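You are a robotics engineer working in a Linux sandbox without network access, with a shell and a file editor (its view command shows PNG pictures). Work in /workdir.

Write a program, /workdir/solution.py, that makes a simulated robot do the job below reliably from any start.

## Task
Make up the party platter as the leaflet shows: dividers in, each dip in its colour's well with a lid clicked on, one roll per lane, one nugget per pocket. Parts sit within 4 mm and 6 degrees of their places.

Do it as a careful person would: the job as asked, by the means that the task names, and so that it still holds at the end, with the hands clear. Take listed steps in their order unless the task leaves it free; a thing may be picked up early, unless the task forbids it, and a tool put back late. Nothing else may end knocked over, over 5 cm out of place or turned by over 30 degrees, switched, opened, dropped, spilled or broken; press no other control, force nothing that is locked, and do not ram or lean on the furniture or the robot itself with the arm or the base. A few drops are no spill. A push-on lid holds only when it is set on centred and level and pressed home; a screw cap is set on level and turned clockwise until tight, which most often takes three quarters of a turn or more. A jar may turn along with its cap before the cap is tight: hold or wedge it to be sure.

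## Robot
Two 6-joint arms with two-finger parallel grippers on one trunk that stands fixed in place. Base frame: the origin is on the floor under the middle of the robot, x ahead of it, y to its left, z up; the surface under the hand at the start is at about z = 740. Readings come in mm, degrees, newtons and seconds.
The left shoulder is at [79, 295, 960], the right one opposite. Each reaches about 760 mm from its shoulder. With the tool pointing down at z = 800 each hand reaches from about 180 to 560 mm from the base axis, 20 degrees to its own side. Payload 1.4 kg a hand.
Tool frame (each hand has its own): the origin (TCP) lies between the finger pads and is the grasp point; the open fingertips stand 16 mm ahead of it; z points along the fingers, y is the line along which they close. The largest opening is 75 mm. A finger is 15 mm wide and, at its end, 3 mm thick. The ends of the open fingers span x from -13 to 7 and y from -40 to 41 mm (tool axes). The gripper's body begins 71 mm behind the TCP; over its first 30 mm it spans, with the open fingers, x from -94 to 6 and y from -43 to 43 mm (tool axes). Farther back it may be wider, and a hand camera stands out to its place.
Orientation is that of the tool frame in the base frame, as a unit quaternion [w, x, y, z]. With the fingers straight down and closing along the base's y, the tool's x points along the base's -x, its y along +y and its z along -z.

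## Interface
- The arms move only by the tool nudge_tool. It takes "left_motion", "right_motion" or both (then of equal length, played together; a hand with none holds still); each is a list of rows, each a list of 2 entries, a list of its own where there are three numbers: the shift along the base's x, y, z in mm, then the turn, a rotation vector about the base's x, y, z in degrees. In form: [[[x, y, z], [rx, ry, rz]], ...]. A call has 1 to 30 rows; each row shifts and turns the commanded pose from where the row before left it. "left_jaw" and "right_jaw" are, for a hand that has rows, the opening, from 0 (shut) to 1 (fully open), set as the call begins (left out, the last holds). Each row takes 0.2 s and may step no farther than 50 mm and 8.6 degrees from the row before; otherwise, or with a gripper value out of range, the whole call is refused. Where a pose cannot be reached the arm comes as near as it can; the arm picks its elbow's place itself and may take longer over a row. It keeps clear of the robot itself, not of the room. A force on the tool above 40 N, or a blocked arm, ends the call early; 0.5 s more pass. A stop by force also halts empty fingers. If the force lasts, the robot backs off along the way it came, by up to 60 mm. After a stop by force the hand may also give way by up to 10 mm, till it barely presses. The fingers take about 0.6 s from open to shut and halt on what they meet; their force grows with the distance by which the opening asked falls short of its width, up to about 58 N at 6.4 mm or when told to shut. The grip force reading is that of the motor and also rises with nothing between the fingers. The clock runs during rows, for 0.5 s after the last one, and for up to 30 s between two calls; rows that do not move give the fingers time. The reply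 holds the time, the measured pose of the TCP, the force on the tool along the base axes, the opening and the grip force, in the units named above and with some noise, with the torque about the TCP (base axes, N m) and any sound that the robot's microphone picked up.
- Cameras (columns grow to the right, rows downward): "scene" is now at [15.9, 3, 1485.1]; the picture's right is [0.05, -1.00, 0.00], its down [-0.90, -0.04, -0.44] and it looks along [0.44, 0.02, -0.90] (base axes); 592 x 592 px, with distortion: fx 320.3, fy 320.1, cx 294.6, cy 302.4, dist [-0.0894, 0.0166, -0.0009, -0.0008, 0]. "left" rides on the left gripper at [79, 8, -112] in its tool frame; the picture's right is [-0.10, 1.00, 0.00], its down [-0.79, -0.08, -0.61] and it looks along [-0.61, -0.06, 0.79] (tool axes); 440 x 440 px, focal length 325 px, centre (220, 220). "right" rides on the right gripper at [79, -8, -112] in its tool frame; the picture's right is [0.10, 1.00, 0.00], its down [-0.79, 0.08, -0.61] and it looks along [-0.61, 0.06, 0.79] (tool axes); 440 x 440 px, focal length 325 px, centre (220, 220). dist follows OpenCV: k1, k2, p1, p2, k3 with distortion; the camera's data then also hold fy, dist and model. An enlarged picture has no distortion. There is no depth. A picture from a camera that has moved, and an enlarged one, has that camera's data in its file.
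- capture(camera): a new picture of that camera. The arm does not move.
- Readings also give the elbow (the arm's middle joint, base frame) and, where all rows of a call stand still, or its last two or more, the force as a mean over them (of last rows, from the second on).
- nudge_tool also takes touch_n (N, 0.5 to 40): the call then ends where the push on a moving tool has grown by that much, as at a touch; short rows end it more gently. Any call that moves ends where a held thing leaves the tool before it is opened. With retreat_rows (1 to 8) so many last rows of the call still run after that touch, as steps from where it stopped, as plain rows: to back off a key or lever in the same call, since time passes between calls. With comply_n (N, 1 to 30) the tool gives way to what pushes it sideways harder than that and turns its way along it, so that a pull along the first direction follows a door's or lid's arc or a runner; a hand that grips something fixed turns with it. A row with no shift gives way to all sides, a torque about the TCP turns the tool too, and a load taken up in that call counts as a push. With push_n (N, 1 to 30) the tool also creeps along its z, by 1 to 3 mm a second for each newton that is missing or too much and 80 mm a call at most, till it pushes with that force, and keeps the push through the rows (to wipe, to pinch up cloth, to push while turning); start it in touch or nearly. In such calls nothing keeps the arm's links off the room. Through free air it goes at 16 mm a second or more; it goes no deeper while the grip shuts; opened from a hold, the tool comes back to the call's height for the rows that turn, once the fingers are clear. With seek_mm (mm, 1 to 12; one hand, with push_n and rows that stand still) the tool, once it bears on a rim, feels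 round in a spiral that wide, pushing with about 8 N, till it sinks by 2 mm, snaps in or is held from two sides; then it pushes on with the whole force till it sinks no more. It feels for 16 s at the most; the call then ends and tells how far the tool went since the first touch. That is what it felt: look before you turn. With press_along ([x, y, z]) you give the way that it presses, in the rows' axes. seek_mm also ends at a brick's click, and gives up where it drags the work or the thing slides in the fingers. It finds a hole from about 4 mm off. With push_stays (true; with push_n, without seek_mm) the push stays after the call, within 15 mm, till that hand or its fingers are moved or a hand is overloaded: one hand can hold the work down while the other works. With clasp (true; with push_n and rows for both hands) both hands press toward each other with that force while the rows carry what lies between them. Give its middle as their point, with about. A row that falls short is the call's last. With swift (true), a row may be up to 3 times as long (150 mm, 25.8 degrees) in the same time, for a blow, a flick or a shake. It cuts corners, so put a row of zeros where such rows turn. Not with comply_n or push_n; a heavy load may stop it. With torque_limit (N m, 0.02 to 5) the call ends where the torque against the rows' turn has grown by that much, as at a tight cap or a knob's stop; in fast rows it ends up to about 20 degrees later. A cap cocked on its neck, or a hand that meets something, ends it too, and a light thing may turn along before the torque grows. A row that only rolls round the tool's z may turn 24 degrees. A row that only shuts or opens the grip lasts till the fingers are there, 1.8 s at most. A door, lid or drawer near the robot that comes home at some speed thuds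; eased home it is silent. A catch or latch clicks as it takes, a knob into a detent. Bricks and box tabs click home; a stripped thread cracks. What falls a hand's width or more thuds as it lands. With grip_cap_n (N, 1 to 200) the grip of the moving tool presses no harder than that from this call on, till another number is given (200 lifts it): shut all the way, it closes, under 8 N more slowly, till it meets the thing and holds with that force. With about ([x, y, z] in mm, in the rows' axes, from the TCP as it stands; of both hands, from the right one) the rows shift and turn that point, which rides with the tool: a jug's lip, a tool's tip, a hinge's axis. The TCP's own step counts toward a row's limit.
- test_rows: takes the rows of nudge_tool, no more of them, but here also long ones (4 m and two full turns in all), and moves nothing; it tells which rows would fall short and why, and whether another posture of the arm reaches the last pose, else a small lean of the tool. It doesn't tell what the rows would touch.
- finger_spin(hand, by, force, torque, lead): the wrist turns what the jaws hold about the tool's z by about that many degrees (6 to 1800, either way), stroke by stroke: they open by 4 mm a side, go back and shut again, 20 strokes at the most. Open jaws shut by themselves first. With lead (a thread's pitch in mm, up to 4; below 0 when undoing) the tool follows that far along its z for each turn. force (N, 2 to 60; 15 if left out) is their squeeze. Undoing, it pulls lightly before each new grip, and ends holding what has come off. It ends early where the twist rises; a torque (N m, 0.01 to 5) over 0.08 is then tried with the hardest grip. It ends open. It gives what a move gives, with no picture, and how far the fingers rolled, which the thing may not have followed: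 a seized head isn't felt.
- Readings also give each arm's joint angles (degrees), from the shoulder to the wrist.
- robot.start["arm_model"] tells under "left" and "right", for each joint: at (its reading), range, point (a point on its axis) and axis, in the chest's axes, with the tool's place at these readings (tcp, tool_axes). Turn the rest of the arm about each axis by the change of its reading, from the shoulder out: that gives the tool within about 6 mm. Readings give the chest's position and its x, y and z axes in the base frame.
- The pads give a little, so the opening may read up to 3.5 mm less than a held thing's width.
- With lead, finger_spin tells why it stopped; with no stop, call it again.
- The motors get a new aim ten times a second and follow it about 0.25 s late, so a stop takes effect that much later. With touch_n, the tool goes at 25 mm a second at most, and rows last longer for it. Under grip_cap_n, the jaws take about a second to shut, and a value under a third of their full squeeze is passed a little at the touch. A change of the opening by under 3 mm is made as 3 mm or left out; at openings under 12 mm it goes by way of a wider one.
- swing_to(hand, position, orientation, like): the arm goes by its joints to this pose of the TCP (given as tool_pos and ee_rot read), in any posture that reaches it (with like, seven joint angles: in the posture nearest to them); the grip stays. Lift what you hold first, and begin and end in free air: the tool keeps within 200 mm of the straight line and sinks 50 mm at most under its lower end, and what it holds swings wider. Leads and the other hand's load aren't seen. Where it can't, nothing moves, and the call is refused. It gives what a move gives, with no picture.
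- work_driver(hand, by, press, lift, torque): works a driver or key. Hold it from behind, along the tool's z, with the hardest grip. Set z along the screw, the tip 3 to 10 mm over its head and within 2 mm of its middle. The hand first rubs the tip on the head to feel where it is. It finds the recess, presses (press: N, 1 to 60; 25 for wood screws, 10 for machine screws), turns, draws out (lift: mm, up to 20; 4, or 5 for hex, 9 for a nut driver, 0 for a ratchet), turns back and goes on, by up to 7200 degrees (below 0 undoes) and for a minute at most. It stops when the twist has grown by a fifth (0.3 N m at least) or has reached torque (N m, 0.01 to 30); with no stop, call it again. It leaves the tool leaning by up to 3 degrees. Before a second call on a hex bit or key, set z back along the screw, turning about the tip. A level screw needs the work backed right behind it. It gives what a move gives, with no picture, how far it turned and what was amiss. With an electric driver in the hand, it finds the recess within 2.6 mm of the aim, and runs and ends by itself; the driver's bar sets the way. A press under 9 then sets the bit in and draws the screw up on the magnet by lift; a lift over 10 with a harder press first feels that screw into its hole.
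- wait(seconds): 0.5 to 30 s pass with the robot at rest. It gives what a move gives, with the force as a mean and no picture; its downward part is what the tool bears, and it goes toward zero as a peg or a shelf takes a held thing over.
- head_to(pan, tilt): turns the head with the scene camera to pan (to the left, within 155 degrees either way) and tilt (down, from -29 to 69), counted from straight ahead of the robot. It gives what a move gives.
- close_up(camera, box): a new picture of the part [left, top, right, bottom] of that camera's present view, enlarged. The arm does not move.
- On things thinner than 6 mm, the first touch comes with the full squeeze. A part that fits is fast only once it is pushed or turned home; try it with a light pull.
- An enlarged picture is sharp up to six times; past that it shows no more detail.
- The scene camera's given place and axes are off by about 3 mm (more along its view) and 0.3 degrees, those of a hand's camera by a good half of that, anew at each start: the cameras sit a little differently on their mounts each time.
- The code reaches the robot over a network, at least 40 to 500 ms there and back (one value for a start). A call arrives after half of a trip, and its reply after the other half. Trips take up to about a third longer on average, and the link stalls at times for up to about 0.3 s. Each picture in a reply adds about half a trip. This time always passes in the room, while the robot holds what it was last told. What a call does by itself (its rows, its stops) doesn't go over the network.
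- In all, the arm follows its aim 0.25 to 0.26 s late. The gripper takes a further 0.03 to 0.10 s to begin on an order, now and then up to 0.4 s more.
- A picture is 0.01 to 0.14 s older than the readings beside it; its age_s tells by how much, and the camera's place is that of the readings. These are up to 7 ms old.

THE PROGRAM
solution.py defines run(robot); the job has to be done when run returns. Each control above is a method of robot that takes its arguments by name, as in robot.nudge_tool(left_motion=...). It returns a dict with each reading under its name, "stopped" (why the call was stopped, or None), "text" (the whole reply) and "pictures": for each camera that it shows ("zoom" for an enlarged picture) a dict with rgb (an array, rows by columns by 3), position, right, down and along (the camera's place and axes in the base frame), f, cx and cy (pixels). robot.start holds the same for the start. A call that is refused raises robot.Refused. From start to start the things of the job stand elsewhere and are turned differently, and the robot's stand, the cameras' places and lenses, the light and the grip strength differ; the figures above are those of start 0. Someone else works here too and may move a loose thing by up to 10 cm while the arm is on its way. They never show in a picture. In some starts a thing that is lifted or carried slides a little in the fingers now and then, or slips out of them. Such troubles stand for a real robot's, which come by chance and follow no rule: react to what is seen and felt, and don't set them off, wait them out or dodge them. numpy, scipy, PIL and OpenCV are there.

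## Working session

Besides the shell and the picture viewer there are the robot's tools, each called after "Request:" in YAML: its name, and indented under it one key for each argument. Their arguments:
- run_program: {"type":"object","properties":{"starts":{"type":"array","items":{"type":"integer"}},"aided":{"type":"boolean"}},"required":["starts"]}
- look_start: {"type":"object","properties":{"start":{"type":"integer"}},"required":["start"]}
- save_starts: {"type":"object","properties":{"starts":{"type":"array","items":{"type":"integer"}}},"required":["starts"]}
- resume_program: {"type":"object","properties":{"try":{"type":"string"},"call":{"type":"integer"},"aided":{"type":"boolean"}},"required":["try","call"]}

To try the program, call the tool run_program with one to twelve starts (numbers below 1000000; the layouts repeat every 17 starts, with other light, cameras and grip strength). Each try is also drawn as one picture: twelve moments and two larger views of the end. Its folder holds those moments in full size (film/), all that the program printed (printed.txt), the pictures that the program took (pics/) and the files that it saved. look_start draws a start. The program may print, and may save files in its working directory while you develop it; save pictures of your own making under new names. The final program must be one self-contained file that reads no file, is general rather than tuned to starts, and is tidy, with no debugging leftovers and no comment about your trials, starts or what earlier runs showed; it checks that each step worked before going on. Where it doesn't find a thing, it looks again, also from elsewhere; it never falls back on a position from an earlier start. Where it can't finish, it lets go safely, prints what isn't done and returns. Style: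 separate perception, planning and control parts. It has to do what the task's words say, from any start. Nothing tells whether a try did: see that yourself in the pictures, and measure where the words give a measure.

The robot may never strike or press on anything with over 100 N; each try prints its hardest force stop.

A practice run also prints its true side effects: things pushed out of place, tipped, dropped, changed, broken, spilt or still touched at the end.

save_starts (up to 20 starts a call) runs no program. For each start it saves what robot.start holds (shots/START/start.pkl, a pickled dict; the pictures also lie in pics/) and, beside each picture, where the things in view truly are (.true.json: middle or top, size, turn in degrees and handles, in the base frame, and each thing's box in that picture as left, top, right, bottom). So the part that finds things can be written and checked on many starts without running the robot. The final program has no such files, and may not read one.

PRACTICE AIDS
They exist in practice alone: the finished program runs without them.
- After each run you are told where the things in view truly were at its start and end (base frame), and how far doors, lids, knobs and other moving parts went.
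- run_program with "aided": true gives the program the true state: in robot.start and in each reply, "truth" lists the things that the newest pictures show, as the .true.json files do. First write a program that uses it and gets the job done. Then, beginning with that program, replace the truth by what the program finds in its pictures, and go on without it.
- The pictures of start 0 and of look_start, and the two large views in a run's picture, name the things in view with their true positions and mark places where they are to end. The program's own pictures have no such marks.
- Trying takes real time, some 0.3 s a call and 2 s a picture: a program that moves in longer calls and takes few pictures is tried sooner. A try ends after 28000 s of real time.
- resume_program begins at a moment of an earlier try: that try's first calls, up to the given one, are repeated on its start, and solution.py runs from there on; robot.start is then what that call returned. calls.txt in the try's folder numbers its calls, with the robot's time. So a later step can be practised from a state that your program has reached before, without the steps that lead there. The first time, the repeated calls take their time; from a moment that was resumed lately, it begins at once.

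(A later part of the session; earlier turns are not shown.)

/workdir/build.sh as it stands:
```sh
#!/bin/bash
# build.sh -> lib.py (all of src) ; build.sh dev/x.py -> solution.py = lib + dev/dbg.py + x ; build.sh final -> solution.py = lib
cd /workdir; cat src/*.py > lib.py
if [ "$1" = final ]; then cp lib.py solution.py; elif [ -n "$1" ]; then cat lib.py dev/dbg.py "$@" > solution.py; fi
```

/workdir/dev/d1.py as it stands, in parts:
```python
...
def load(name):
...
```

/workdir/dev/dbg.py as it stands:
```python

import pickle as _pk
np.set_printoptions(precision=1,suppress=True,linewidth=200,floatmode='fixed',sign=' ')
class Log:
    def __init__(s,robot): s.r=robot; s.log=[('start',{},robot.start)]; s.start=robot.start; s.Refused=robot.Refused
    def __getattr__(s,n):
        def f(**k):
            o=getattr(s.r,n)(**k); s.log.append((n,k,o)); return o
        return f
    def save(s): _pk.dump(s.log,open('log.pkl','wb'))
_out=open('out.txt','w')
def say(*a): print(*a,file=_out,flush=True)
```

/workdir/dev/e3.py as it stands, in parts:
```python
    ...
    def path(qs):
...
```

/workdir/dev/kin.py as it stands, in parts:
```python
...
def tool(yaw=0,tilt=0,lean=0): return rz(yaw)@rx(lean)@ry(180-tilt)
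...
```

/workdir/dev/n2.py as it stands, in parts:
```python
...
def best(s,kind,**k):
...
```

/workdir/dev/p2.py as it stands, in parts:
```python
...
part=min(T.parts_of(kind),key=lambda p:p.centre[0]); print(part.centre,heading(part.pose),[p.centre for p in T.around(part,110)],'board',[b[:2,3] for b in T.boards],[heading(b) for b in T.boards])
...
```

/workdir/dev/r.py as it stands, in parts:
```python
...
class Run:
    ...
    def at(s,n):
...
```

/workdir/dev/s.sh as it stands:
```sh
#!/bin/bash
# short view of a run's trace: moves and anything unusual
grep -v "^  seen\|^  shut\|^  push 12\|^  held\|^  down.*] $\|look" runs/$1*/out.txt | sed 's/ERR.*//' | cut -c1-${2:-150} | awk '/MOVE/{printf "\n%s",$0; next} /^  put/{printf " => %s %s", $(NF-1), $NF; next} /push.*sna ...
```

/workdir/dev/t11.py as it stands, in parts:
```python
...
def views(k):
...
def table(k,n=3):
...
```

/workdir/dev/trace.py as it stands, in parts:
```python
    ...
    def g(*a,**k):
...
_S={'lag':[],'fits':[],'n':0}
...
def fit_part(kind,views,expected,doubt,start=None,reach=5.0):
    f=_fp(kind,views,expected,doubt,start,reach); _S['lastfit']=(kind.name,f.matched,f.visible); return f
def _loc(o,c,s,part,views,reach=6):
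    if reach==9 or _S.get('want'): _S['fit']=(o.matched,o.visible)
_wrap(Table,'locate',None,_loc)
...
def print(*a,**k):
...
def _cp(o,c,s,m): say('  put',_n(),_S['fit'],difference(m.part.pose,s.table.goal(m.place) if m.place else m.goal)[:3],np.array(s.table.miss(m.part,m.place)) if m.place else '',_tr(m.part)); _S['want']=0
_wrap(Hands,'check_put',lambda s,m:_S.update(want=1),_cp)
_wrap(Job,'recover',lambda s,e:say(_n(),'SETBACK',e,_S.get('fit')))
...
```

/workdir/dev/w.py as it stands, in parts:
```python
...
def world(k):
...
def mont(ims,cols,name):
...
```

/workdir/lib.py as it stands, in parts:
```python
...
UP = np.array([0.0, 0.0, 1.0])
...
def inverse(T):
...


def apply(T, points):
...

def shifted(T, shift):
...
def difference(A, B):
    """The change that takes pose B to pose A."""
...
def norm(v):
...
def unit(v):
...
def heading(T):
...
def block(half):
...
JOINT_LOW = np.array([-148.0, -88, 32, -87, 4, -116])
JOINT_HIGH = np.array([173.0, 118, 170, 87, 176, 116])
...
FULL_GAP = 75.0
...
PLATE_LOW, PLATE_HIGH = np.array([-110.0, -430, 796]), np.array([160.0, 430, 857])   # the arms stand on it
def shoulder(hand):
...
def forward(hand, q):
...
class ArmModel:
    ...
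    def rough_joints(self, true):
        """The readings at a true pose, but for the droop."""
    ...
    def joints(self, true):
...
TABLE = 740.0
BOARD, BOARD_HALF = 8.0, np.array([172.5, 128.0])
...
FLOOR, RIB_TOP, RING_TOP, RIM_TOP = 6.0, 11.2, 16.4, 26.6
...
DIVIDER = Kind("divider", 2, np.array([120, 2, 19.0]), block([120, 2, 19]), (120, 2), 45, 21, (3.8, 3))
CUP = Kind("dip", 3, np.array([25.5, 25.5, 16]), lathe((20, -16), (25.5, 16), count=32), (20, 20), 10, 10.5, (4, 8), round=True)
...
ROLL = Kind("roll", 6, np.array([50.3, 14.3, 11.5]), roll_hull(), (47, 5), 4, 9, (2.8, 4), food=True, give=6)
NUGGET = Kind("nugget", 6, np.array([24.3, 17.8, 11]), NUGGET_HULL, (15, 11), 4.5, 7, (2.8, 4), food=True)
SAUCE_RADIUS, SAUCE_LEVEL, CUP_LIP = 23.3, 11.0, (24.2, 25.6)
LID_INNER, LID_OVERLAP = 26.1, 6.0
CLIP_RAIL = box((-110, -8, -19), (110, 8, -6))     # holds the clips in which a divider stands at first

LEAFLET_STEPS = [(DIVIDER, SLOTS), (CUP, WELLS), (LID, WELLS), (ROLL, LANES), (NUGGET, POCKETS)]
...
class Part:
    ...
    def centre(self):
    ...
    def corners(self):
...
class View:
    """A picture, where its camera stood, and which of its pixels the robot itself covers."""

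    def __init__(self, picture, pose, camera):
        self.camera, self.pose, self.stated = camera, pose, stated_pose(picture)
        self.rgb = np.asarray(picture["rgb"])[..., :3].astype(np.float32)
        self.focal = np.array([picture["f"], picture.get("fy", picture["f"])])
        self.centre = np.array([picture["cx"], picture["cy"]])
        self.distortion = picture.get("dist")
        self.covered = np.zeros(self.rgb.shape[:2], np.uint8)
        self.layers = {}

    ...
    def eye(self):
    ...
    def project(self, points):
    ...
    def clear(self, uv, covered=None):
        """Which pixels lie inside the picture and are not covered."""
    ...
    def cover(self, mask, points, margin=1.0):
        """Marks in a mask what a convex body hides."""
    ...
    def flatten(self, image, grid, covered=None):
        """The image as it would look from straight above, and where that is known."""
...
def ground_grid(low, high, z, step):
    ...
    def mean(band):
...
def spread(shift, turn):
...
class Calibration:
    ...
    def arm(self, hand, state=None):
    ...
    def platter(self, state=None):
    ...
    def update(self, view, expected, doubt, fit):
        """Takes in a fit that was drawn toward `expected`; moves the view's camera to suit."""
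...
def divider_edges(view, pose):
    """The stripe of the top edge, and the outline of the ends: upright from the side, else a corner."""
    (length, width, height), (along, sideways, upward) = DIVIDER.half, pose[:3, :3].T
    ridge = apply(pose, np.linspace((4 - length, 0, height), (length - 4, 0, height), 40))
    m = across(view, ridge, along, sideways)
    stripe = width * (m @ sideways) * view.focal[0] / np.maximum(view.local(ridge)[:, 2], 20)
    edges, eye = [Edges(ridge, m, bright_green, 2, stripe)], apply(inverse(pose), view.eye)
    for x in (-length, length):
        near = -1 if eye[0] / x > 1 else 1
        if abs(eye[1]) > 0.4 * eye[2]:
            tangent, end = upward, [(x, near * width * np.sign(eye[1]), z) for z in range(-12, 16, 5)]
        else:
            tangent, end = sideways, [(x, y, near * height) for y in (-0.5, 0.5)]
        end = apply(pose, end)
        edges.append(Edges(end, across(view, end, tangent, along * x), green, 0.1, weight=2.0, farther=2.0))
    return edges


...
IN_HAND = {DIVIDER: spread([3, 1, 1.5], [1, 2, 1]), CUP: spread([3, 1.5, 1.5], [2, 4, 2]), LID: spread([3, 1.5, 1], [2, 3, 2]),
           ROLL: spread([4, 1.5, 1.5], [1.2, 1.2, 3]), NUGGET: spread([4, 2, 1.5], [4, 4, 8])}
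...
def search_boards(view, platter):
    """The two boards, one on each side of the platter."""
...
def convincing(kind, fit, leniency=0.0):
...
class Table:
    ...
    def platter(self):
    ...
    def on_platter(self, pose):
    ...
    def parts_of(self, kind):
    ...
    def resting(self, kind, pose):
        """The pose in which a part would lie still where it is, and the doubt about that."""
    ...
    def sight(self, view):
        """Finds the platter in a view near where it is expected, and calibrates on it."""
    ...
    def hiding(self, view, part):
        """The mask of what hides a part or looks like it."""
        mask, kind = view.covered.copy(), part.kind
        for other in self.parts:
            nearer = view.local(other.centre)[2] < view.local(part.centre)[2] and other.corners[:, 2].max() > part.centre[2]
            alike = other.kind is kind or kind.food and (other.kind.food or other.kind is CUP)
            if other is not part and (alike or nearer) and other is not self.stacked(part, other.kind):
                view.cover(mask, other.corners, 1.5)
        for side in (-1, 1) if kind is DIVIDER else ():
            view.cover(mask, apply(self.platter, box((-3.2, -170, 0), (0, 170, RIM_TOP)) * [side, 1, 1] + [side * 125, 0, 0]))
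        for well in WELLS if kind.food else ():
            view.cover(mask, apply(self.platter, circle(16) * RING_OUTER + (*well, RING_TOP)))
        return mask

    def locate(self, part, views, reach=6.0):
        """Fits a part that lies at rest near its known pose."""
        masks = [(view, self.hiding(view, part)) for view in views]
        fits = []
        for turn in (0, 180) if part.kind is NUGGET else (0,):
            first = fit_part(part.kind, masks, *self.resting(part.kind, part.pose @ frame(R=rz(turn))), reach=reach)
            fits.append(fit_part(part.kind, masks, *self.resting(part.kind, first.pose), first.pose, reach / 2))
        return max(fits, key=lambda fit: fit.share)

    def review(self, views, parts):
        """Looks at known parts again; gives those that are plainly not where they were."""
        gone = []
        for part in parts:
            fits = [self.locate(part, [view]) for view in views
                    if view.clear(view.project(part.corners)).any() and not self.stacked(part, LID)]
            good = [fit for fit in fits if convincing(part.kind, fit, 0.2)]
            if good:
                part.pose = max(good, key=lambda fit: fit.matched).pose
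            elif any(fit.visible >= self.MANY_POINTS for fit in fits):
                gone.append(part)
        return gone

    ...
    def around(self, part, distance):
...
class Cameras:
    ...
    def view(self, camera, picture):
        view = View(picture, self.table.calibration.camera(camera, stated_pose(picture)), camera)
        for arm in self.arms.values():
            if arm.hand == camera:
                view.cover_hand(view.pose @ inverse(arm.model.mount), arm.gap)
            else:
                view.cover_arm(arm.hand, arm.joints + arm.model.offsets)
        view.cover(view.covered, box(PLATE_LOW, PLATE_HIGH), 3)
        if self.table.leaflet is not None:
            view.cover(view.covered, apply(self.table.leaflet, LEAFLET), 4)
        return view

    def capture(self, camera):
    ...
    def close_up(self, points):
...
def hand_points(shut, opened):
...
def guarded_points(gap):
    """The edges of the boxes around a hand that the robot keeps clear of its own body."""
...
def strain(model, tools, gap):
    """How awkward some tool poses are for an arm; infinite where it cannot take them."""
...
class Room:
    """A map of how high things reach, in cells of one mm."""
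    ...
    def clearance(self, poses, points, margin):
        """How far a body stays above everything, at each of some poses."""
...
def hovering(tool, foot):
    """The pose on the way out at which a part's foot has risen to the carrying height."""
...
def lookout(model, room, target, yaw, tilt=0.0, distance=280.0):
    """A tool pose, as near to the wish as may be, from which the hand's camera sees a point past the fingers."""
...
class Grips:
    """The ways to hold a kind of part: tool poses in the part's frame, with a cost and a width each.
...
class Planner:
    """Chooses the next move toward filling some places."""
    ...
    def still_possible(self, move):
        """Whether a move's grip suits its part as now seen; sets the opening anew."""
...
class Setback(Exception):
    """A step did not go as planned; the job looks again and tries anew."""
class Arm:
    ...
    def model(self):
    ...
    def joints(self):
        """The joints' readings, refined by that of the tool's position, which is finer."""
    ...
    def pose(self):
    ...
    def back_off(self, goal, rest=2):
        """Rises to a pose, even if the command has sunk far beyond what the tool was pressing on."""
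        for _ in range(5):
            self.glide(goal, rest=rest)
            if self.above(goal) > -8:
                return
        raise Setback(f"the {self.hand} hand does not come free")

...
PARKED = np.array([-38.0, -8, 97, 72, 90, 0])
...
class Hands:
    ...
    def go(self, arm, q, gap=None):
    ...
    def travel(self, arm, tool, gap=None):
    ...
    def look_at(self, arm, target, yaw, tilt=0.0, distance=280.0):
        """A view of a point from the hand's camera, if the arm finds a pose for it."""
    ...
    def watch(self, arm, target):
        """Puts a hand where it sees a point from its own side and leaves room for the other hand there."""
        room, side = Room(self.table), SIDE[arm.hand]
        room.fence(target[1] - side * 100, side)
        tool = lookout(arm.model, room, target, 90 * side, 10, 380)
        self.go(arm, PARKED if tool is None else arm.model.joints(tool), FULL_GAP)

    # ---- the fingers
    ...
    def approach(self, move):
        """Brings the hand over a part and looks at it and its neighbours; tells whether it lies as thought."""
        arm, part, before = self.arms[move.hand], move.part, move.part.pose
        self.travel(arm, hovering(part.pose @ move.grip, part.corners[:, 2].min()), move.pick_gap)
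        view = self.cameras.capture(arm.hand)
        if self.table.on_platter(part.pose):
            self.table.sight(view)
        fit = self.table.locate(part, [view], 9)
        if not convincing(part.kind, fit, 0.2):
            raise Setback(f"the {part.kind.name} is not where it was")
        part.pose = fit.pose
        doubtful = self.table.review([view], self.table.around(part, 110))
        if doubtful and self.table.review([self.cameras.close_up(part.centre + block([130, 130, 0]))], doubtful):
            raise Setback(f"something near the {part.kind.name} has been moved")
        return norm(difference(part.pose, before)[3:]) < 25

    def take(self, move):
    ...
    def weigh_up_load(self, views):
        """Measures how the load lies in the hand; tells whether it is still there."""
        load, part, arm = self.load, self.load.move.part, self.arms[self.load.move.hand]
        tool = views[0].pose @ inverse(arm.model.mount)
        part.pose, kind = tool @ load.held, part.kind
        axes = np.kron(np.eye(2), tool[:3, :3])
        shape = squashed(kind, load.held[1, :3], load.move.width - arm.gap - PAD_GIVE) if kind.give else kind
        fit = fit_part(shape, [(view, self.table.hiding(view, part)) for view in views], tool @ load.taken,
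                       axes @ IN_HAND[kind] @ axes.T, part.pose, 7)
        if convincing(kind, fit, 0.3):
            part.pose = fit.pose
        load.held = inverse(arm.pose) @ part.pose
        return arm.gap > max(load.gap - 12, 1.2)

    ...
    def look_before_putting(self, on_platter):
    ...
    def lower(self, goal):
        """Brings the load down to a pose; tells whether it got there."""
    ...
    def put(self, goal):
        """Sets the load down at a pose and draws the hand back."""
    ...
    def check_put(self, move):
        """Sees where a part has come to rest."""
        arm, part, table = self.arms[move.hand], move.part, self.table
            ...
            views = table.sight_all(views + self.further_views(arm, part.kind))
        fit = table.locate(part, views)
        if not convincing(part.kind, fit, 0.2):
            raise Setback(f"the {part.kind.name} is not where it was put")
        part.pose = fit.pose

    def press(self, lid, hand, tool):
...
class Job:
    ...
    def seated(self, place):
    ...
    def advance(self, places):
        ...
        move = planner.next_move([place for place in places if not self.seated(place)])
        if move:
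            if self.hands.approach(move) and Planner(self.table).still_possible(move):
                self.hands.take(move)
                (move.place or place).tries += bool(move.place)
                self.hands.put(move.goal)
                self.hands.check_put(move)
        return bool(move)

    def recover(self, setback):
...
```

```bash
cd /workdir; cat > /tmp/e1.py <<'EOF'
import sys; sys.path[:0]=['dev']; from ed import *
# 1 leaflet cover
sub('65','''        if self.table.leaflet is not None:
''','''        view.covered_by_robot = view.covered.copy()
        if self.table.leaflet is not None:
''')
sub('40','''        self.covered = np.zeros(self.rgb.shape[:2], np.uint8)
''','''        self.covered = self.covered_by_robot = np.zeros(self.rgb.shape[:2], np.uint8)
''')
sub('40','"""A picture, where its camera stood, and which of its pixels the robot itself covers."""','"""A picture, where its camera stood, and which of its pixels the robot and the leaflet cover."""')
sub('60','''        mask, kind = view.covered.copy(), part.kind
''','''        lifted = part.corners[:, 2].min() > TABLE + RIM_TOP + 10
        mask, kind = (view.covered_by_robot if lifted else view.covered).copy(), part.kind
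''')
# 2 two hypotheses
sub('60','''    def locate(self, part, views, reach=6.0):
        """Fits a part that lies at rest near its known pose."""
''','''    def locate(self, part, views, reach=6.0, likely=None):
        """Fits a part that lies at rest near its known pose; a likely pose stands if it fits nearly as well."""
''')
sub('60','''        return max(fits, key=lambda fit: fit.share)
''','''        best = max(fits, key=lambda fit: fit.share)
        if likely is None:
            return best
        kept = fit_part(part.kind, masks, likely, spread([0.7, 0.7, 0.5], [0.7, 0.7, 1.5]), reach=2.5)
        return kept if kept.matched > 0.9 * best.matched else best
''')
sub('60','''self.locate(part, [view]) for view in views
''','''self.locate(part, [view], likely=part.pose) for view in views
''')
sub('85','''        fit = table.locate(part, views)
        if not convincing(part.kind, fit, 0.2):
            raise Setback(f"the {part.kind.name} is not where it was put")
        part.pose = fit.pose
''','''        fit = table.locate(part, views, likely=table.resting(CUP, part.pose)[0] if part.kind is CUP else None)
        if not convincing(part.kind, fit, 0.2):
            raise Setback(f"the {part.kind.name} is not where it was put")
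        part.pose = fit.pose
        self.check_neighbours(part, views[0])
''')
# 3 load
sub('85','''        fit = fit_part(shape, [(view, self.table.hiding(view, part)) for view in views], tool @ load.taken,
                       axes @ IN_HAND[kind] @ axes.T, part.pose, 7)
        if convincing(kind, fit, 0.3):
''','''        masks, doubt = [(view, self.table.hiding(view, part)) for view in views], axes @ IN_HAND[kind] @ axes.T
        fit = fit_part(shape, masks, tool @ load.taken, doubt, part.pose, 7)
        slid = fit_part(shape, masks, fit.pose, 4 * doubt, reach=10)
        if slid.matched > 1.2 * fit.matched and convincing(kind, slid, 0.3):
            fit, load.taken = slid, inverse(tool) @ slid.pose
        if convincing(kind, fit, 0.3):
''')
sub('85','''        for _ in range(5):
            self.look_before_putting(on_platter)
            goal = self.table.platter @ relative if on_platter else goal
            if self.lower(goal):
''','''        least_sure = unit(tool[:3, 0] * [1, 1, 0]) * (not part.kind.food)
        for aside in (0, 1.5, -1.5, 0, 3, -3):
            self.look_before_putting(on_platter)
            goal = self.table.platter @ relative if on_platter else goal
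            if self.lower(shifted(goal, aside * least_sure)):
''')
# 4 dividers
sub('85','''        tool = lookout(arm.model, room, target, 90 * side, 10, 380)
        self.go(arm, PARKED if tool is None else arm.model.joints(tool), FULL_GAP)
''','''        tool = lookout(arm.model, room, target + UP * 30, 90 * side, 10, 380)
        self.go(arm, PARKED if tool is None else arm.model.joints(tool), 0)
''')
sub('55','''    (length, width, height), (along, sideways, upward) = DIVIDER.half, pose[:3, :3].T
''','''    (length, width, height), (along, sideways, upward) = DIVIDER_RIDGE, pose[:3, :3].T
''')
sub('55','''[(x, near * width * np.sign(eye[1]), z) for z in range(-12, 16, 5)]''','''[(x, near * width * np.sign(eye[1]), z) for z in range(-13, 14, 5)]''')
sub('55','''[(x, y, near * height) for y in (-0.5, 0.5)]''','''[(x, y, height if near > 0 else -DIVIDER.half[2]) for y in (-0.5, 0.5)]''')
sub('30','''LID_INNER, LID_OVERLAP = 26.1, 6.0
''','''LID_INNER, LID_OVERLAP = 26.1, 6.0
DIVIDER_RIDGE = 119.4, 2.0, 16.5                   # where a divider's ends and its top edge show
''')
# 5, 6 approach
sub('85','''        self.travel(arm, hovering(part.pose @ move.grip, part.corners[:, 2].min()), move.pick_gap)
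        view = self.cameras.capture(arm.hand)
        if self.table.on_platter(part.pose):
            self.table.sight(view)
        fit = self.table.locate(part, [view], 9)
        if not convincing(part.kind, fit, 0.2):
            raise Setback(f"the {part.kind.name} is not where it was")
        part.pose = fit.pose
        doubtful = self.table.review([view], self.table.around(part, 110))
        if doubtful and self.table.review([self.cameras.close_up(part.centre + block([130, 130, 0]))], doubtful):
            raise Setback(f"something near the {part.kind.name} has been moved")
        return norm(difference(part.pose, before)[3:]) < 25
''','''        above = hovering(part.pose @ move.grip, part.corners[:, 2].min())
        self.travel(arm, above, move.pick_gap)
        view = self.cameras.capture(arm.hand)
        if view.clear(view.project(part.corners)).mean() < 0.4:
            view = self.look_at(arm, part.centre, 0, -30) or view
            self.travel(arm, above, move.pick_gap)
        if self.table.on_platter(part.pose):
            self.table.sight(view)
        fit = self.table.locate(part, [view], 9)
        if not convincing(part.kind, fit, 0.2):
            raise Setback(f"the {part.kind.name} is not where it was")
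        part.pose = fit.pose
        self.check_neighbours(part, view)
        return norm(difference(part.pose, before)[3:]) < 25

    def check_neighbours(self, part, view):
        doubtful = self.table.review([view], self.table.around(part, 110))
        if doubtful and self.table.review([self.cameras.close_up(part.centre + block([130, 130, 0]))], doubtful):
            raise Setback(f"something near the {part.kind.name} has been moved")
''')
sub('90','''        if move:
            if self.hands.approach(move) and Planner(self.table).still_possible(move):
                self.hands.take(move)
                (move.place or place).tries += bool(move.place)
                self.hands.put(move.goal)
                self.hands.check_put(move)
        return bool(move)
''','''        if move and self.hands.approach(move):
            if move.place and self.seated(move.place):
                move.place.tries += 1
            elif Planner(self.table).still_possible(move):
                self.hands.take(move)
                (move.place or place).tries += bool(move.place)
                self.hands.put(move.goal)
                self.hands.check_put(move)
        return bool(move)
''')
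sub('dev/trace.py','def _loc(o,c,s,part,views,reach=6):','def _loc(o,c,s,part,views,reach=6,likely=None):')
sub('dev/trace.py',"if reach==9 or _S.get('want'): _S['fit']=(o.matched,o.visible)","if reach==9 or _S.get('want') is part: _S['fit']=(o.matched,o.visible)")
sub('dev/trace.py',"_S.update(want=1)","_S.update(want=m.part)")
EOF
python3 /tmp/e1.py; ./build.sh; cat dev/d1.py; cd dev; python3 p2.py 0 roll
```

```text
from r import *
import re
def load(name):
    R=Run(name); out=[]
    for blk in open(R.dir+'/out.txt').read().split('MOVE')[1:]:
        L=blk.split('\n')
        if ' divider(' not in L[0]: continue
        for l in L:
            if not l.startswith('  held'): continue
            n=int(l.split()[1][1:]); ns=[k for k in (n-2,n-1,n) if k in R.views]
            if len(ns)<3: continue
            T,own,arms=R.at(ns[0]); vs=[own]+[R.at(k)[1] for k in ns[1:]]; seen=T.sight_all(vs); part=max(T.parts_of(DIVIDER),key=lambda p:p.centre[2]); arm=arms[own.camera]
            tool=own.pose@inverse(arm.model.mount); part.pose=tool@inverse(arm.pose)@part.pose
            tr=min([t for k in ns for t in R.log[k][2]['truth'] if 'divider' in t['name']],key=lambda t:norm(np.array(t['centre'])-part.centre))
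            views=[own]+[v for v in seen if v is not own]
            for v in views: v.mask=T.hiding(v,part); v.layers={}
            out.append(dict(run=name,n=n,views=views,prior=part.pose,tool=tool,truth=tr,first=l is [x for x in L if x.startswith('  held')][0]))
    return out
if __name__=='__main__':
    S=[s for n in sys.argv[1:] for s in load(n)]; pickle.dump(S,open('/workdir/tmp/div.pkl','wb')); print(len(S))
    ims=[]
    for s in S:
        if (s['run'][-1],s['n']) in (('4',84),('3',83)):
            P=frame(np.array(s['truth']['centre']),s['prior'][:3,:3]); print(s['truth'])
            for v in s['views']: ims.append(crop(v,P[:3,3],part_edges(v,DIVIDER,P),v.mask,140,500,3))
    mont(ims,3,'a')
[ 177.6  399.7  758.6] 89.38957560710831 [array([ 236.3,  390.9,  759.0])] board [array([ 340.5,  298.0]), array([ 348.5, -330.0])] [0.0, 0.5]
-42.0 320 reach 212 plate 76 above 76 best clearance -2.0 -2.0 limit [  0  34  76  31   0  36]
-36.0 320 reach 192 plate 50 above 41 best clearance -0.3 -0.3 limit [  0  29  80  24   0  49]
-30.0 320 reach 182 plate 12 above 0 best clearance -99.0 -99.0 limit [  0  26  78   8   0  60]
-24.0 320 reach 179 plate 12 above 0 best clearance -99.0 -99.0 limit [  0   0  72   0   0  69]
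-18.0 320 reach 176 plate 12 above 0 best clearance -99.0 -99.0 limit [  0   0  68   0   0  76]
-12.0 320 reach 176 plate 8 above 0 best clearance -99.0 -99.0 limit [  0   0  60   0   0  84]
-6.0 320 reach 176 plate 8 above 0 best clearance -99.0 -99.0 limit [  0   0  48   0   0  96]
0.0 320 reach 189 plate 8 above 0 best clearance -99.0 -99.0 limit [  0   0  35   0   0  96]
6.0 320 reach 164 plate 8 above 0 best clearance -99.0 -99.0 limit [   0    0   63    0    0  104]
12.0 320 reach 160 plate 8 above 0 best clearance -99.0 -99.0 limit [   0    0   80    0    0  104]
18.0 320 reach 160 plate 8 above 0 best clearance -4.2 -99.0 limit [   0    0   88    0    0  113]
24.0 320 reach 160 plate 8 above 0 best clearance -3.3 -99.0 limit [   0    2   92    4    0  116]
30.0 320 reach 160 plate 8 above 8 best clearance -3.2 -3.2 limit [   0   29   92   13    0  116]
36.0 320 reach 160 plate 46 above 46 best clearance -0.2 -0.2 limit [   0   43   92   39    0  124]
42.0 320 reach 160 plate 135 above 130 best clearance -2.9 -2.9 limit [   0   40   92   43    0  125]
```

```bash
cd /workdir/dev; cat > p3.py <<'EOF'
from r import *
R=Run(sys.argv[1]); n=min(k for k in R.views if k>=int(sys.argv[2])); T,v,arms=R.at(n); kind=ROLL
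part=min(T.parts_of(kind),key=lambda p:p.centre[0]); print(n,part.centre,heading(part.pose),T.calibration.state[6:12])
room=Room(T,without=part); foot=part.corners[:,2].min()
G=Grips(ROLL,(0,),(7,5,3,1),(0,180),range(-60,61,10),range(-48,49,3),range(-30,31,15))
Rm=G.tools[:,:3,:3]; lean=np.degrees(np.arcsin(Rm[:,2,1])).round(); tilt=np.degrees(np.arctan2(-Rm[:,2,0],-Rm[:,2,2])).round(); yaw=np.degrees(np.arctan2(-Rm[:,0,1],Rm[:,1,1])).round()
m=T.calibration.arm('left'); tools=part.pose@G.tools; q=m.rough_joints(tools); slack=np.nan_to_num(np.minimum(q-JOINT_LOW,JOINT_HIGH-q),nan=-1)
reach=slack.min(-1)>0; s0=np.isfinite(strain(m,tools,34)); ab=hovering(tools,foot); s1=np.isfinite(strain(m,ab,34)); s2=np.isfinite(strain(m,shifted(tools,(ab-tools)[:,:3,3]*.3),34))
cl=room.clearance(tools,hand_points(28,33.5),1)
for l in np.unique(lean):
    a=lean==l; ok=a&s0&s1&s2; k=np.flatnonzero(ok)[cl[ok].argsort()[::-1][:4]]
    print(l,'plate',(a&s0).sum(),'above',ok.sum(),[(int(yaw[i]),int(tilt[i]),round(G.tools[i,0,3]),round(float(cl[i]),1)) for i in k])
print(m.offsets)
EOF
python3 p3.py 024_start0 479; cd ..; dev/s.sh 024_start0 | grep -n "roll\|survey\|END" | cut -c1-170
```

```text
479 [ 177.6  402.5  758.4] 90.20542221790186 [-0.3  0.2  0.2  0.6 -1.2  0.6]
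-48.0 plate 11 above 0 []
-45.0 plate 11 above 0 []
-42.0 plate 13 above 0 []
-39.0 plate 14 above 0 []
-36.0 plate 15 above 0 []
-33.0 plate 16 above 0 []
-30.0 plate 16 above 0 []
-27.0 plate 21 above 0 []
-24.0 plate 23 above 0 []
-21.0 plate 28 above 0 []
-18.0 plate 30 above 0 []
-15.0 plate 37 above 0 []
-12.0 plate 49 above 0 []
-9.0 plate 63 above 0 []
-6.0 plate 64 above 0 []
-3.0 plate 60 above 0 []
0.0 plate 60 above 0 []
3.0 plate 64 above 0 []
6.0 plate 56 above 0 []
9.0 plate 54 above 0 []
12.0 plate 48 above 0 []
15.0 plate 44 above 0 []
18.0 plate 44 above 0 []
21.0 plate 44 above 0 []
24.0 plate 36 above 0 []
27.0 plate 36 above 0 []
30.0 plate 36 above 0 []
33.0 plate 36 above 0 []
36.0 plate 34 above 0 []
39.0 plate 34 above 0 []
42.0 plate 32 above 7 [(0, -40, 40, -670.4), (0, -40, 38, -671.8), (0, -40, 37, -673.2), (0, -40, 36, -674.6)]
45.0 plate 29 above 7 [(0, -40, 40, -673.2), (0, -40, 37, -675.9), (0, -40, 36, -677.3), (0, -50, 41, -708.0)]
48.0 plate 29 above 6 [(0, -40, 40, -676.8), (0, -40, 36, -680.8), (0, -50, 41, -710.1), (0, -50, 40, -711.2)]
[-0.3  0.2  0.2  0.6 -1.2  0.6]
2:#29 survey [2, 3, 3, 5, 6]
12:#301 t646 MOVE l roll(487,354)->(448,89) c1.0 y180 t0 l0 a0 g28/43/33
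14:#327 t698 MOVE l roll(314,348)->(408,89) c1.0 y180 t0 l0 a0 g28/43/33 => 1.6 3.5]
15:#352 t748 MOVE l roll(432,354)->(369,89) c1.0 y180 t0 l0 a0 g28/43/33 => 2.7 3.5]
16:#376 t795 MOVE l roll(375,359)->(329,89) c1.0 y180 t0 l0 a0 g28/43/33 => 3.9 4.1]
17:#400 t618 MOVE r roll(329,85)->(329,89) c3.0 y0 t10 l0 a12 g28/37/33 => 1.5 0.9]
18:#427 t849 MOVE l roll(368,86)->(369,90) c3.8 y180 t0 l0 a0 g28/33/33 => 0.4 3.9]
19:#455 t955 MOVE l roll(239,394)->(290,89) c0.7 y180 t0 l0 a0 g28/43/37 => 1.8 2.2]
35:#721 survey [2, 3, 3, 6, 6]
36:#721 t1527 MOVE l roll(445,88)->(448,89) c3.5 y180 t0 l0 a0 g28/33/33
38:#727 survey [2, 3, 3, 6, 6]
39:#727 t1542 MOVE l roll(445,88)->(448,89) c3.5 y180 t0 l0 a0 g28/33/33
41:#733 survey [2, 3, 3, 6, 6]
42:END #733 t 1557.8 [('d', 2.0, 0.1), ('d', 2.0, 0.1), ('d', 1.2, 1.9), ('d', 1.7, 1.9), ('d', 1.1, 1.1), ('l', 1.8, 0.4), ('l', 0.9, 0.4), ('l', 1.2, 0
```

```bash
cd /workdir/dev; cat > p4.py <<'EOF'
from r import *
R=Run(sys.argv[1]); n=min(k for k in R.views if k>=int(sys.argv[2])); T,v,arms=R.at(n); kind=ROLL
part=min(T.parts_of(kind),key=lambda p:p.centre[0]); m=T.calibration.arm('left'); room=Room(T,without=part)
print(part.pose, T.boards[0])
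gp=guarded_points(34)
for yaw,sg in((0,1),(180,-1)):
  for tilt in(-30,0,30):
    for lean in(24,30,36,42,48):
        G=Grips(ROLL,(0,),(1,),(yaw,),(tilt,),(lean*sg,),(0,)); t=part.pose@G.tools[0]; q=m.rough_joints(t)
        if np.isnan(q).any(): continue
        F=forward('left',q); P=apply(F,gp); d=np.linalg.norm(np.maximum(np.maximum(PLATE_LOW-P,P-PLATE_HIGH),0),axis=-1); k=d.argmin()
        print(yaw,tilt,lean*sg,'zx %.2f'%t[0,2],'q',q.round(),'read-true',(F-t)[:3,3],'plate %.1f'%d[k],gp[k],P[k],'arm %.0f'%(np.linalg.norm((P-shoulder('left'))[:,:2],axis=1).min()-62))
EOF
python3 p4.py 024_start0 479
```

```text
[[ -0.0  -0.9  -0.4 177.6]
 [  1.0  -0.0   0.0 402.5]
 [ -0.0  -0.4   0.9 758.4]
 [  0.0   0.0   0.0   1.0]] [[  1.0  -0.0   0.0 350.0]
 [  0.0   1.0   0.0 300.6]
 [  0.0   0.0   1.0 740.0]
 [  0.0   0.0   0.0   1.0]]
0 -30 24 zx -0.02 q [-63.0  36.0 129.0  45.0  80.0  23.0] read-true [-9.2  1.7 -1.7] plate 0.0 [  6.5  30.8 -41.3] [ 140.1  428.1  809.7] arm 69
0 -30 30 zx -0.11 q [-61.0  37.0 126.0  47.0  83.0  28.0] read-true [-9.0  1.7 -1.6] plate 0.0 [  6.5  30.8 -41.3] [ 146.0  428.2  812.4] arm 70
0 -30 36 zx -0.20 q [-58.0  39.0 124.0  50.0  86.0  33.0] read-true [-8.9  1.8 -1.6] plate 0.0 [  6.5  30.8 -41.3] [ 152.1  428.2  814.5] arm 71
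0 -30 42 zx -0.29 q [-56.0  42.0 121.0  54.0  89.0  38.0] read-true [-8.7  1.8 -1.6] plate 0.0 [  6.5  30.8 -41.3] [ 158.3  428.2  816.0] arm 72
0 -30 48 zx -0.37 q [-54.0  45.0 118.0  57.0  91.0  43.0] read-true [-8.6  1.8 -1.5] plate 0.0 [  6.5  30.8 -26.8] [ 158.9  420.8  805.6] arm 73
0 0 24 zx -0.03 q [-52.0   7.0 152.0  22.0  92.0  38.0] read-true [-7.6  2.9  0.2] plate 0.0 [  6.5  30.8 -51.0] [ 142.1  400.1  826.1] arm 29
0 0 30 zx -0.13 q [-47.0  11.0 148.0  27.0  96.0  42.0] read-true [-7.2  2.9  0.3] plate 0.0 [ -9.0  20.3 -20.0] [ 155.4  415.3  796.3] arm 44
0 0 36 zx -0.23 q [-44.0  15.0 144.0  31.0 100.0  46.0] read-true [-6.9  2.8  0.2] plate 0.0 [ -9.0  20.3 -20.0] [ 159.7  415.3  797.6] arm 59
0 0 42 zx -0.33 q [-41.0  20.0 140.0  36.0 103.0  50.0] read-true [-6.6  2.8  0.1] plate 0.0 [  6.5  30.8 -36.5] [ 159.8  399.9  817.7] arm 73
0 0 48 zx -0.43 q [-38.0  25.0 135.0  41.0 106.0  54.0] read-true [-6.4  2.7  0.0] plate 0.0 [  6.5  30.8 -22.0] [ 159.7  399.8  805.4] arm 73
0 30 24 zx -0.02 q [-24.0 -10.0 169.0  10.0 118.0  62.0] read-true [-5.1  2.2  2.6] plate 0.0 [ -9.0  20.3 -20.0] [ 153.5  395.7  796.8] arm 23
0 30 30 zx -0.12 q [-21.0  -3.0 164.0  15.0 120.0  65.0] read-true [-4.7  2.0  2.3] plate 0.0 [ -9.0  20.3 -20.0] [ 157.6  395.6  798.4] arm 32
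0 30 36 zx -0.20 q [-19.0   4.0 159.0  20.0 122.0  67.0] read-true [-4.4  1.9  2.1] plate 0.0 [-52.0  30.8 -31.7] [ 159.9  427.3  832.4] arm 42
0 30 42 zx -0.29 q [-17.0  10.0 153.0  26.0 124.0  70.0] read-true [-4.2  1.8  1.8] plate 0.0 [  6.5  30.8 -41.3] [ 159.7  371.6  814.1] arm 51
0 30 48 zx -0.37 q [-15.0  17.0 148.0  32.0 125.0  72.0] read-true [-4.0  1.7  1.5] plate 0.0 [  6.5  30.8 -22.0] [ 158.3  381.2  799.7] arm 58
180 -30 -24 zx -0.02 q [ 12.0  12.0 169.0   6.0 118.0 -77.0] read-true [-1.8 -1.1  2.8] plate 0.0 [  6.5 -30.8 -51.0] [ 146.4  375.6  822.9] arm 12
180 -30 -30 zx -0.12 q [ 11.0  16.0 164.0  13.0 117.0 -79.0] read-true [-1.7 -1.0  2.4] plate 0.0 [-52.0 -30.8 -51.0] [ 148.4  324.7  797.1] arm 14
180 -30 -36 zx -0.20 q [ 10.0  20.0 160.0  19.0 117.0 -81.0] read-true [-1.6 -0.9  2.0] plate 0.0 [-52.0 -30.8 -51.0] [ 152.2  324.9  799.4] arm 16
180 -30 -42 zx -0.29 q [  9.0  24.0 155.0  24.0 116.0 -82.0] read-true [-1.5 -0.9  1.7] plate 0.0 [-52.0 -30.8 -51.0] [ 156.2  325.0  801.3] arm 19
180 -30 -48 zx -0.37 q [  8.0  28.0 151.0  30.0 116.0 -83.0] read-true [-1.5 -0.8  1.2] plate 0.0 [-52.0 -30.8 -46.2] [ 158.6  327.5  798.9] arm 22
180 0 -24 zx -0.03 q [ -28.0   -6.0  165.0   23.0   91.0 -118.0] read-true [-4.2  2.4  2.3] plate 0.0 [ -9.0 -20.3 -20.0] [ 154.1  396.8  796.5] arm 11
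180 0 -30 zx -0.13 q [ -24.0    1.0  160.0   27.0   93.0 -115.0] read-true [-3.8  2.3  2.0] plate 0.0 [ -9.0 -20.3 -20.0] [ 158.3  396.7  798.0] arm 21
180 0 -36 zx -0.23 q [ -21.0    7.0  155.0   32.0   95.0 -112.0] read-true [-3.5  2.1  1.7] plate 0.0 [-52.0 -30.8 -51.0] [ 159.2  353.9  832.0] arm 29
180 0 -42 zx -0.33 q [ -19.0   13.0  150.0   36.0   96.0 -109.0] read-true [-3.3  2.0  1.3] plate 0.0 [-52.0 -30.8 -26.8] [ 158.5  353.8  810.1] arm 37
180 0 -48 zx -0.43 q [ -18.0   19.0  144.0   41.0   97.0 -107.0] read-true [-3.2  1.8  0.9] plate 1.7 [-52.0 -30.8 -22.0] [ 161.7  353.6  806.7] arm 45
180 30 -24 zx -0.02 q [ -53.0   16.0  144.0   46.0   75.0 -147.0] read-true [-7.0  2.7 -0.2] plate 0.0 [-52.0 -30.8 -51.0] [ 142.8  394.7  842.5] arm 37
180 30 -30 zx -0.11 q [ -49.0   19.0  141.0   49.0   77.0 -141.0] read-true [-6.6  2.7 -0.2] plate 0.0 [-52.0 -30.8 -51.0] [ 152.0  394.7  844.8] arm 45
180 30 -36 zx -0.20 q [ -45.0   23.0  137.0   52.0   79.0 -136.0] read-true [-6.3  2.7 -0.3] plate 0.0 [-52.0 -30.8 -41.3] [ 159.2  389.8  838.1] arm 54
180 30 -42 zx -0.29 q [ -42.0   27.0  134.0   55.0   81.0 -131.0] read-true [-6.0  2.7 -0.5] plate 1.0 [  6.5 -30.8 -22.0] [ 152.8  430.6  795.2] arm 63
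180 30 -48 zx -0.37 q [ -40.0   31.0  129.0   58.0   82.0 -127.0] read-true [-5.8  2.6 -0.6] plate 0.5 [  6.5 -30.8 -22.0] [ 157.0  430.5  796.7] arm 73
```

```bash
cd /workdir; cat src/57_furniture.py; cd dev; cat > x4.py <<'EOF'
from w import *
import json,glob
for k in range(17):
    T=world(k); s=pickle.load(open('/workdir/shots/%d/start.pkl'%k,'rb'))
    tr={}
    for f in glob.glob('/workdir/shots/%d/pics/*.true.json'%k):
        d=json.load(open(f)); d=d if isinstance(d,list) else d.get('things',d)
        for t in d: tr[t['name']]=t
    if k==0: print([ (n,t.get('size')) for n,t in tr.items() if 'board' in n or 'mat' in n], list(tr))
    r=sorted((round(p.centre[0]),round(p.centre[1]),round(heading(p.pose))) for p in T.parts_of(ROLL)); n=sorted((round(p.centre[0]),round(p.centre[1])) for p in T.parts_of(NUGGET))
    print(k,'board',[(*b[:2,3].round().astype(int).tolist(),round(heading(b))) for b in T.boards],'rolls',r[0],r[-1],'nug',n[0],n[-1],'plat',T.platter[:2,3].round())
EOF
python3 x4.py
```

```text
def edge_strength(view):
    light = np.log(smooth(view.rgb, 0.8) + 10)
    light = np.dstack([light[..., 1], 2 * (light[..., :2] - light[..., 1:])])
    slope = np.sqrt(sum((d ** 2).sum(-1) for d in np.gradient(light, axis=(0, 1))))
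    return np.where(view.covered, 0.6, ramp(slope, 0.01, 0.05))


def search_outline(view, corners, low, high):
    """Where, between two corners on the table, a quadrangle lies best on a picture's edges."""
    outline = np.vstack([np.linspace(a, b, 16)[1:-1] for a, b in zip(corners, np.roll(corners, 1, 0))])
    best = (0.0, 0.0, *(np.add(low, high) / 2))
    for step, turns in ((5, np.arange(-12, 13, 2)), (1, np.arange(-1.5, 1.6, 0.5))):
        places, yaws = ground_grid(low, high, TABLE, step).reshape(-1, 1, 3), best[1] + turns
        scores = [sample(view.layer(edge_strength), view.project(places + outline @ rz(yaw).T)).mean(1) for yaw in yaws]
        best = max((score.max(), yaw, *places[score.argmax(), 0, :2]) for score, yaw in zip(scores, yaws))
        low, high = np.subtract(best[2:], step), np.add(best[2:], step + 1)
    return frame((*best[2:], TABLE), rz(best[1]))


def search_boards(view, platter):
    """The two boards, one on each side of the platter."""
    corners = block([*BOARD_HALF, 0])[[0, 2, 6, 4]] + UP * BOARD
    return [search_outline(view, corners, platter[:2, 3] + low, platter[:2, 3] + high)
            for low, high in (((-150, 290), (150, 500)), ((-150, -500), (150, -290)))]


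def search_leaflet(view, platter):
    """The leaflet, which leans back behind the platter."""
    return search_outline(view, LEAFLET[[0, 1, 4, 3]], platter[:2, 3] + (110, -200), platter[:2, 3] + (380, 200))


[] ['party platter', 'platter divider', 'golden spring roll', 'golden nugget', 'chilli dip cup']
0 board [(340, 298, 0), (348, -330, 0)] rolls (178, 400, 89) (486, 355, 88) nug (215, 281) (623, 237) plat [349.0 -16.0]
1 board [(423, 316, 2), (444, -331, 0)] rolls (293, 419, 89) (592, 429, 0) nug (287, 237) (751, 225) plat [408.0 -14.0]
2 board [(346, 345, 0), (346, -283, 0)] rolls (201, 400, 93) (495, 468, 93) nug (202, 269) (629, 310) plat [ 351.0   33.0]
3 board [(347, 252, 0), (332, -394, 0)] rolls (194, 306, 93) (487, 312, 89) nug (196, 174) (616, 188) plat [401.0 -72.0]
4 board [(338, 386, 2), (338, -314, 2)] rolls (245, 443, 91) (528, 475, 142) nug (251, 315) (478, 355) plat [ 317.0   21.0]
5 board [(328, 376, 4), (347, -280, 0)] rolls (178, 469, 108) (527, 479, 118) nug (191, 288) (561, 336) plat [ 342.0   49.0]
6 board [(326, 369, 2), (335, -299, 4)] rolls (183, 421, 95) (507, 460, 150) nug (181, 270) (631, 260) plat [ 346.0   45.0]
7 board [(434, 284, 0), (444, -379, 0)] rolls (291, 338, 92) (624, 332, 151) nug (292, 208) (597, 230) plat [463.0 -54.0]
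8 board [(394, 344, 0), (394, -279, 0)] rolls (249, 399, 93) (581, 423, 88) nug (250, 269) (633, 297) plat [ 400.0   33.0]
9 board [(388, 297, 1), (386, -341, 3)] rolls (297, 441, 0) (534, 356, 88) nug (237, 309) (767, 246) plat [401.0 -16.0]
10 board [(441, 347, 1), (432, -292, 1)] rolls (297, 399, 93) (612, 486, 61) nug (285, 273) (472, 278) plat [ 449.0   34.0]
11 board [(386, 316, -2), (392, -340, 0)] rolls (228, 430, 78) (531, 370, 86) nug (225, 299) (701, 308) plat [385.0  -7.0]
12 board [(376, 298, 0), (392, -346, 0)] rolls (226, 397, 98) (522, 355, 88) nug (233, 222) (653, 241) plat [440.0 -23.0]
13 board [(376, 361, 1), (394, -299, 1)] rolls (224, 448, 97) (567, 484, 105) nug (217, 320) (599, 341) plat [ 418.0   21.0]
14 board [(341, 442, 2), (349, -230, 0)] rolls (193, 491, 94) (481, 505, 90) nug (248, 471) (579, 419) plat [ 352.0  108.0]
15 board [(442, 246, 0), (424, -398, 3)] rolls (299, 299, 93) (587, 304, 87) nug (295, 155) (681, 247) plat [449.0 -67.0]
16 board [(334, 365, 6), (330, -293, 2)] rolls (174, 452, 89) (470, 436, 93) nug (184, 325) (505, 341) plat [ 376.0   31.0]
```

```bash
cd /workdir/dev; cat > x5.py <<'EOF'
from r import *
ims=[]
for name in ('024_start0','024_start1','024_start4','023_start7'):
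    R=Run(name); ns=[k for k in sorted(R.views) if R.views[k][1]=='scene' and k>24][:4]
    for n in ns:
        T,v,_=R.at(n)
        if v.along_y if False else (v.pose[1,2]>0.25):
            b=T.boards[0]; g=ground_grid((130,b[1,3]-180),(680,b[1,3]+180),TABLE+BOARD,1); im,seen=v.flatten(v.rgb,g); im=im.clip(0,255).astype(np.uint8).copy()
            P=apply(b,block([*BOARD_HALF,0])[[0,2,6,4]]); cv2.polylines(im,[(P[:,1::-1]-g[0,0,1::-1]).round().astype(np.int32)],True,(255,0,0),1); ims.append(im[::-1,::-1]); print(name,n,b[:2,3]); break
mont(ims,4,'a')
EOF
python3 x5.py
```

```text
Traceback (most recent call last):
  File "/workdir/dev/x5.py", line 10, in <module>
    mont(ims,4,'a')
    ~~~~^^^^^^^^^^^
  File "/workdir/dev/w.py", line 26, in mont
    h=max(i.shape[0] for i in ims); w=max(i.shape[1] for i in ims); M=np.zeros((h*((len(ims)-1)//cols+1),w*cols,3),np.uint8)
ValueError: max() iterable argument is empty
```

```bash
cd /workdir/dev; sed -i 's/if v.along_y if False else (v.pose\[1,2\]>0.25):/if v.clear(v.project([[400,T.boards[0][1,3]+60,750]])).all() and v.focal[0]>500:/' x5.py; python3 x5.py
```

```text
024_start0 28 [ 350.0  300.6]
024_start1 28 [ 426.0  326.2]
024_start4 28 [ 331.1  375.9]
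023_start7 29 [ 434.8  292.9]
```

View /workdir/tmp/a.png

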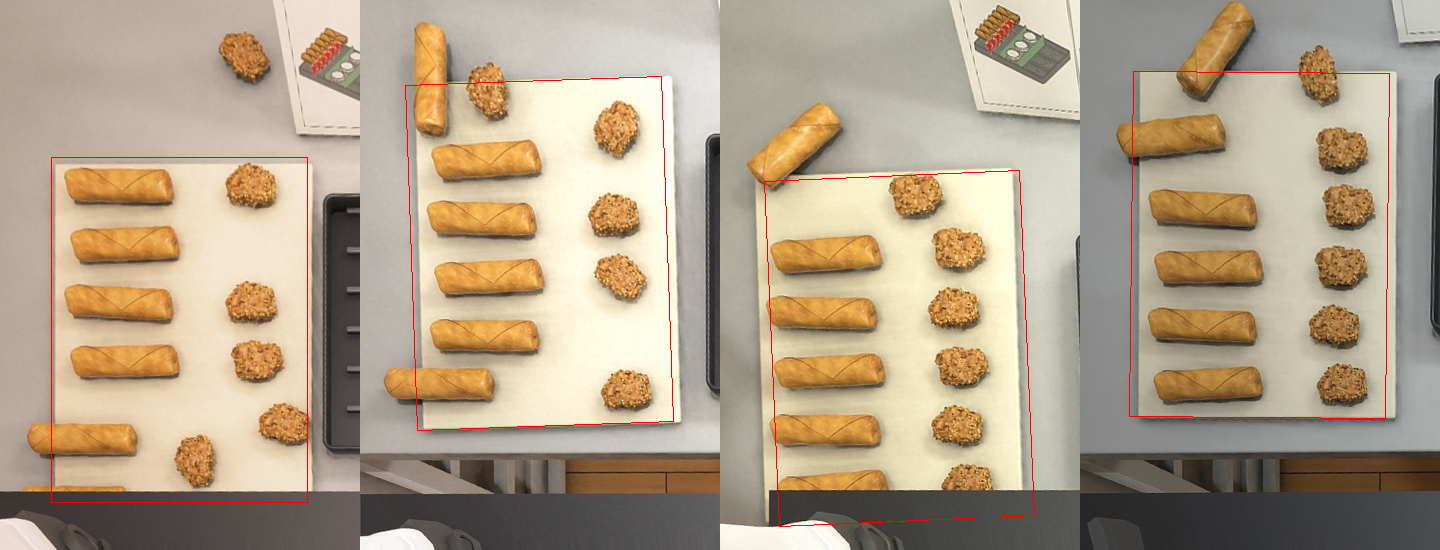

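```bash
cd /workdir; cat > /tmp/e1.py <<'EOF'
import sys; sys.path[:0]=['dev']; from ed import *
sub('57','''def search_boards(view, platter):
    """The two boards, one on each side of the platter."""
''','''def search_boards(views, platter):
    """The two boards, from a view of each side of the platter."""
''')
sub('57','''for low, high in (((-150, 290), (150, 500)), ((-150, -500), (150, -290)))]''','''for view, low, high in zip(views, ((-150, 290), (-150, -500)), ((150, 500), (150, -290)))]''')
EOF
python3 /tmp/e1.py; ./build.sh; cd dev; cat > x5.py <<'EOF'
from r import *
import lib
ims=[]
for name in ('024_start0','024_start1','024_start4','023_start7','024_start3'):
    R=Run(name); ns=[k for k in sorted(R.views) if R.views[k][1]=='scene' and k>24]; vs=[]
    for n in ns:
        T,v,_=R.at(n)
        if v.clear(v.project([[400,T.boards[0][1,3]+60,750]])).all() and v.focal[0]>500: vs=[v,R.at(n+1)[1]]; break
    B=search_boards(vs,T.platter); print(name,[(b[:2,3],heading(b)) for b in T.boards],[(b[:2,3],heading(b)) for b in B])
    for v,b in zip(vs,B):
        g=ground_grid((b[0,3]-200,b[1,3]-150),(b[0,3]+200,b[1,3]+150),TABLE+BOARD,1); im,seen=v.flatten(v.rgb,g); im=im.clip(0,255).astype(np.uint8).copy()
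        P=apply(b,block([*BOARD_HALF,0])[[0,2,6,4]]); cv2.polylines(im,[(P[:,1::-1]-g[0,0,1::-1]).round().astype(np.int32)],True,(255,0,0),1); ims.append(im[::-1,::-1])
mont(ims[::2]+ims[1::2],5,'a')
EOF
python3 x5.py
```

```text
024_start0 [(array([ 350.0,  300.6]), 0.0), (array([ 354.0, -330.4]), 0.0)] [(array([ 343.1,  296.5]), 0.0), (array([ 345.1, -331.5]), 0.0)]
024_start1 [(array([ 426.0,  326.2]), 2.0), (array([ 444.0, -323.8]), 0.0)] [(array([ 428.1,  285.0]), 1.5), (array([ 393.1, -331.0]), 0.5)]
024_start4 [(array([ 331.1,  375.9]), 2.5), (array([ 337.1, -321.1]), 2.0)] [(array([ 335.0,  386.6]), 1.5), (array([ 216.0, -316.4]), 1.0)]
023_start7 [(array([ 434.8,  292.9]), -0.5), (array([ 445.8, -372.1]), 0.5)] [(array([ 434.6,  249.0]), -0.5), (array([ 447.6, -381.0]), 0.5)]
024_start3 [(array([ 345.6,  253.1]), 0.5), (array([ 331.6, -396.9]), -0.5)] [(array([ 342.9,  220.0]), 1.0), (array([ 329.9, -379.0]), -0.5)]
```

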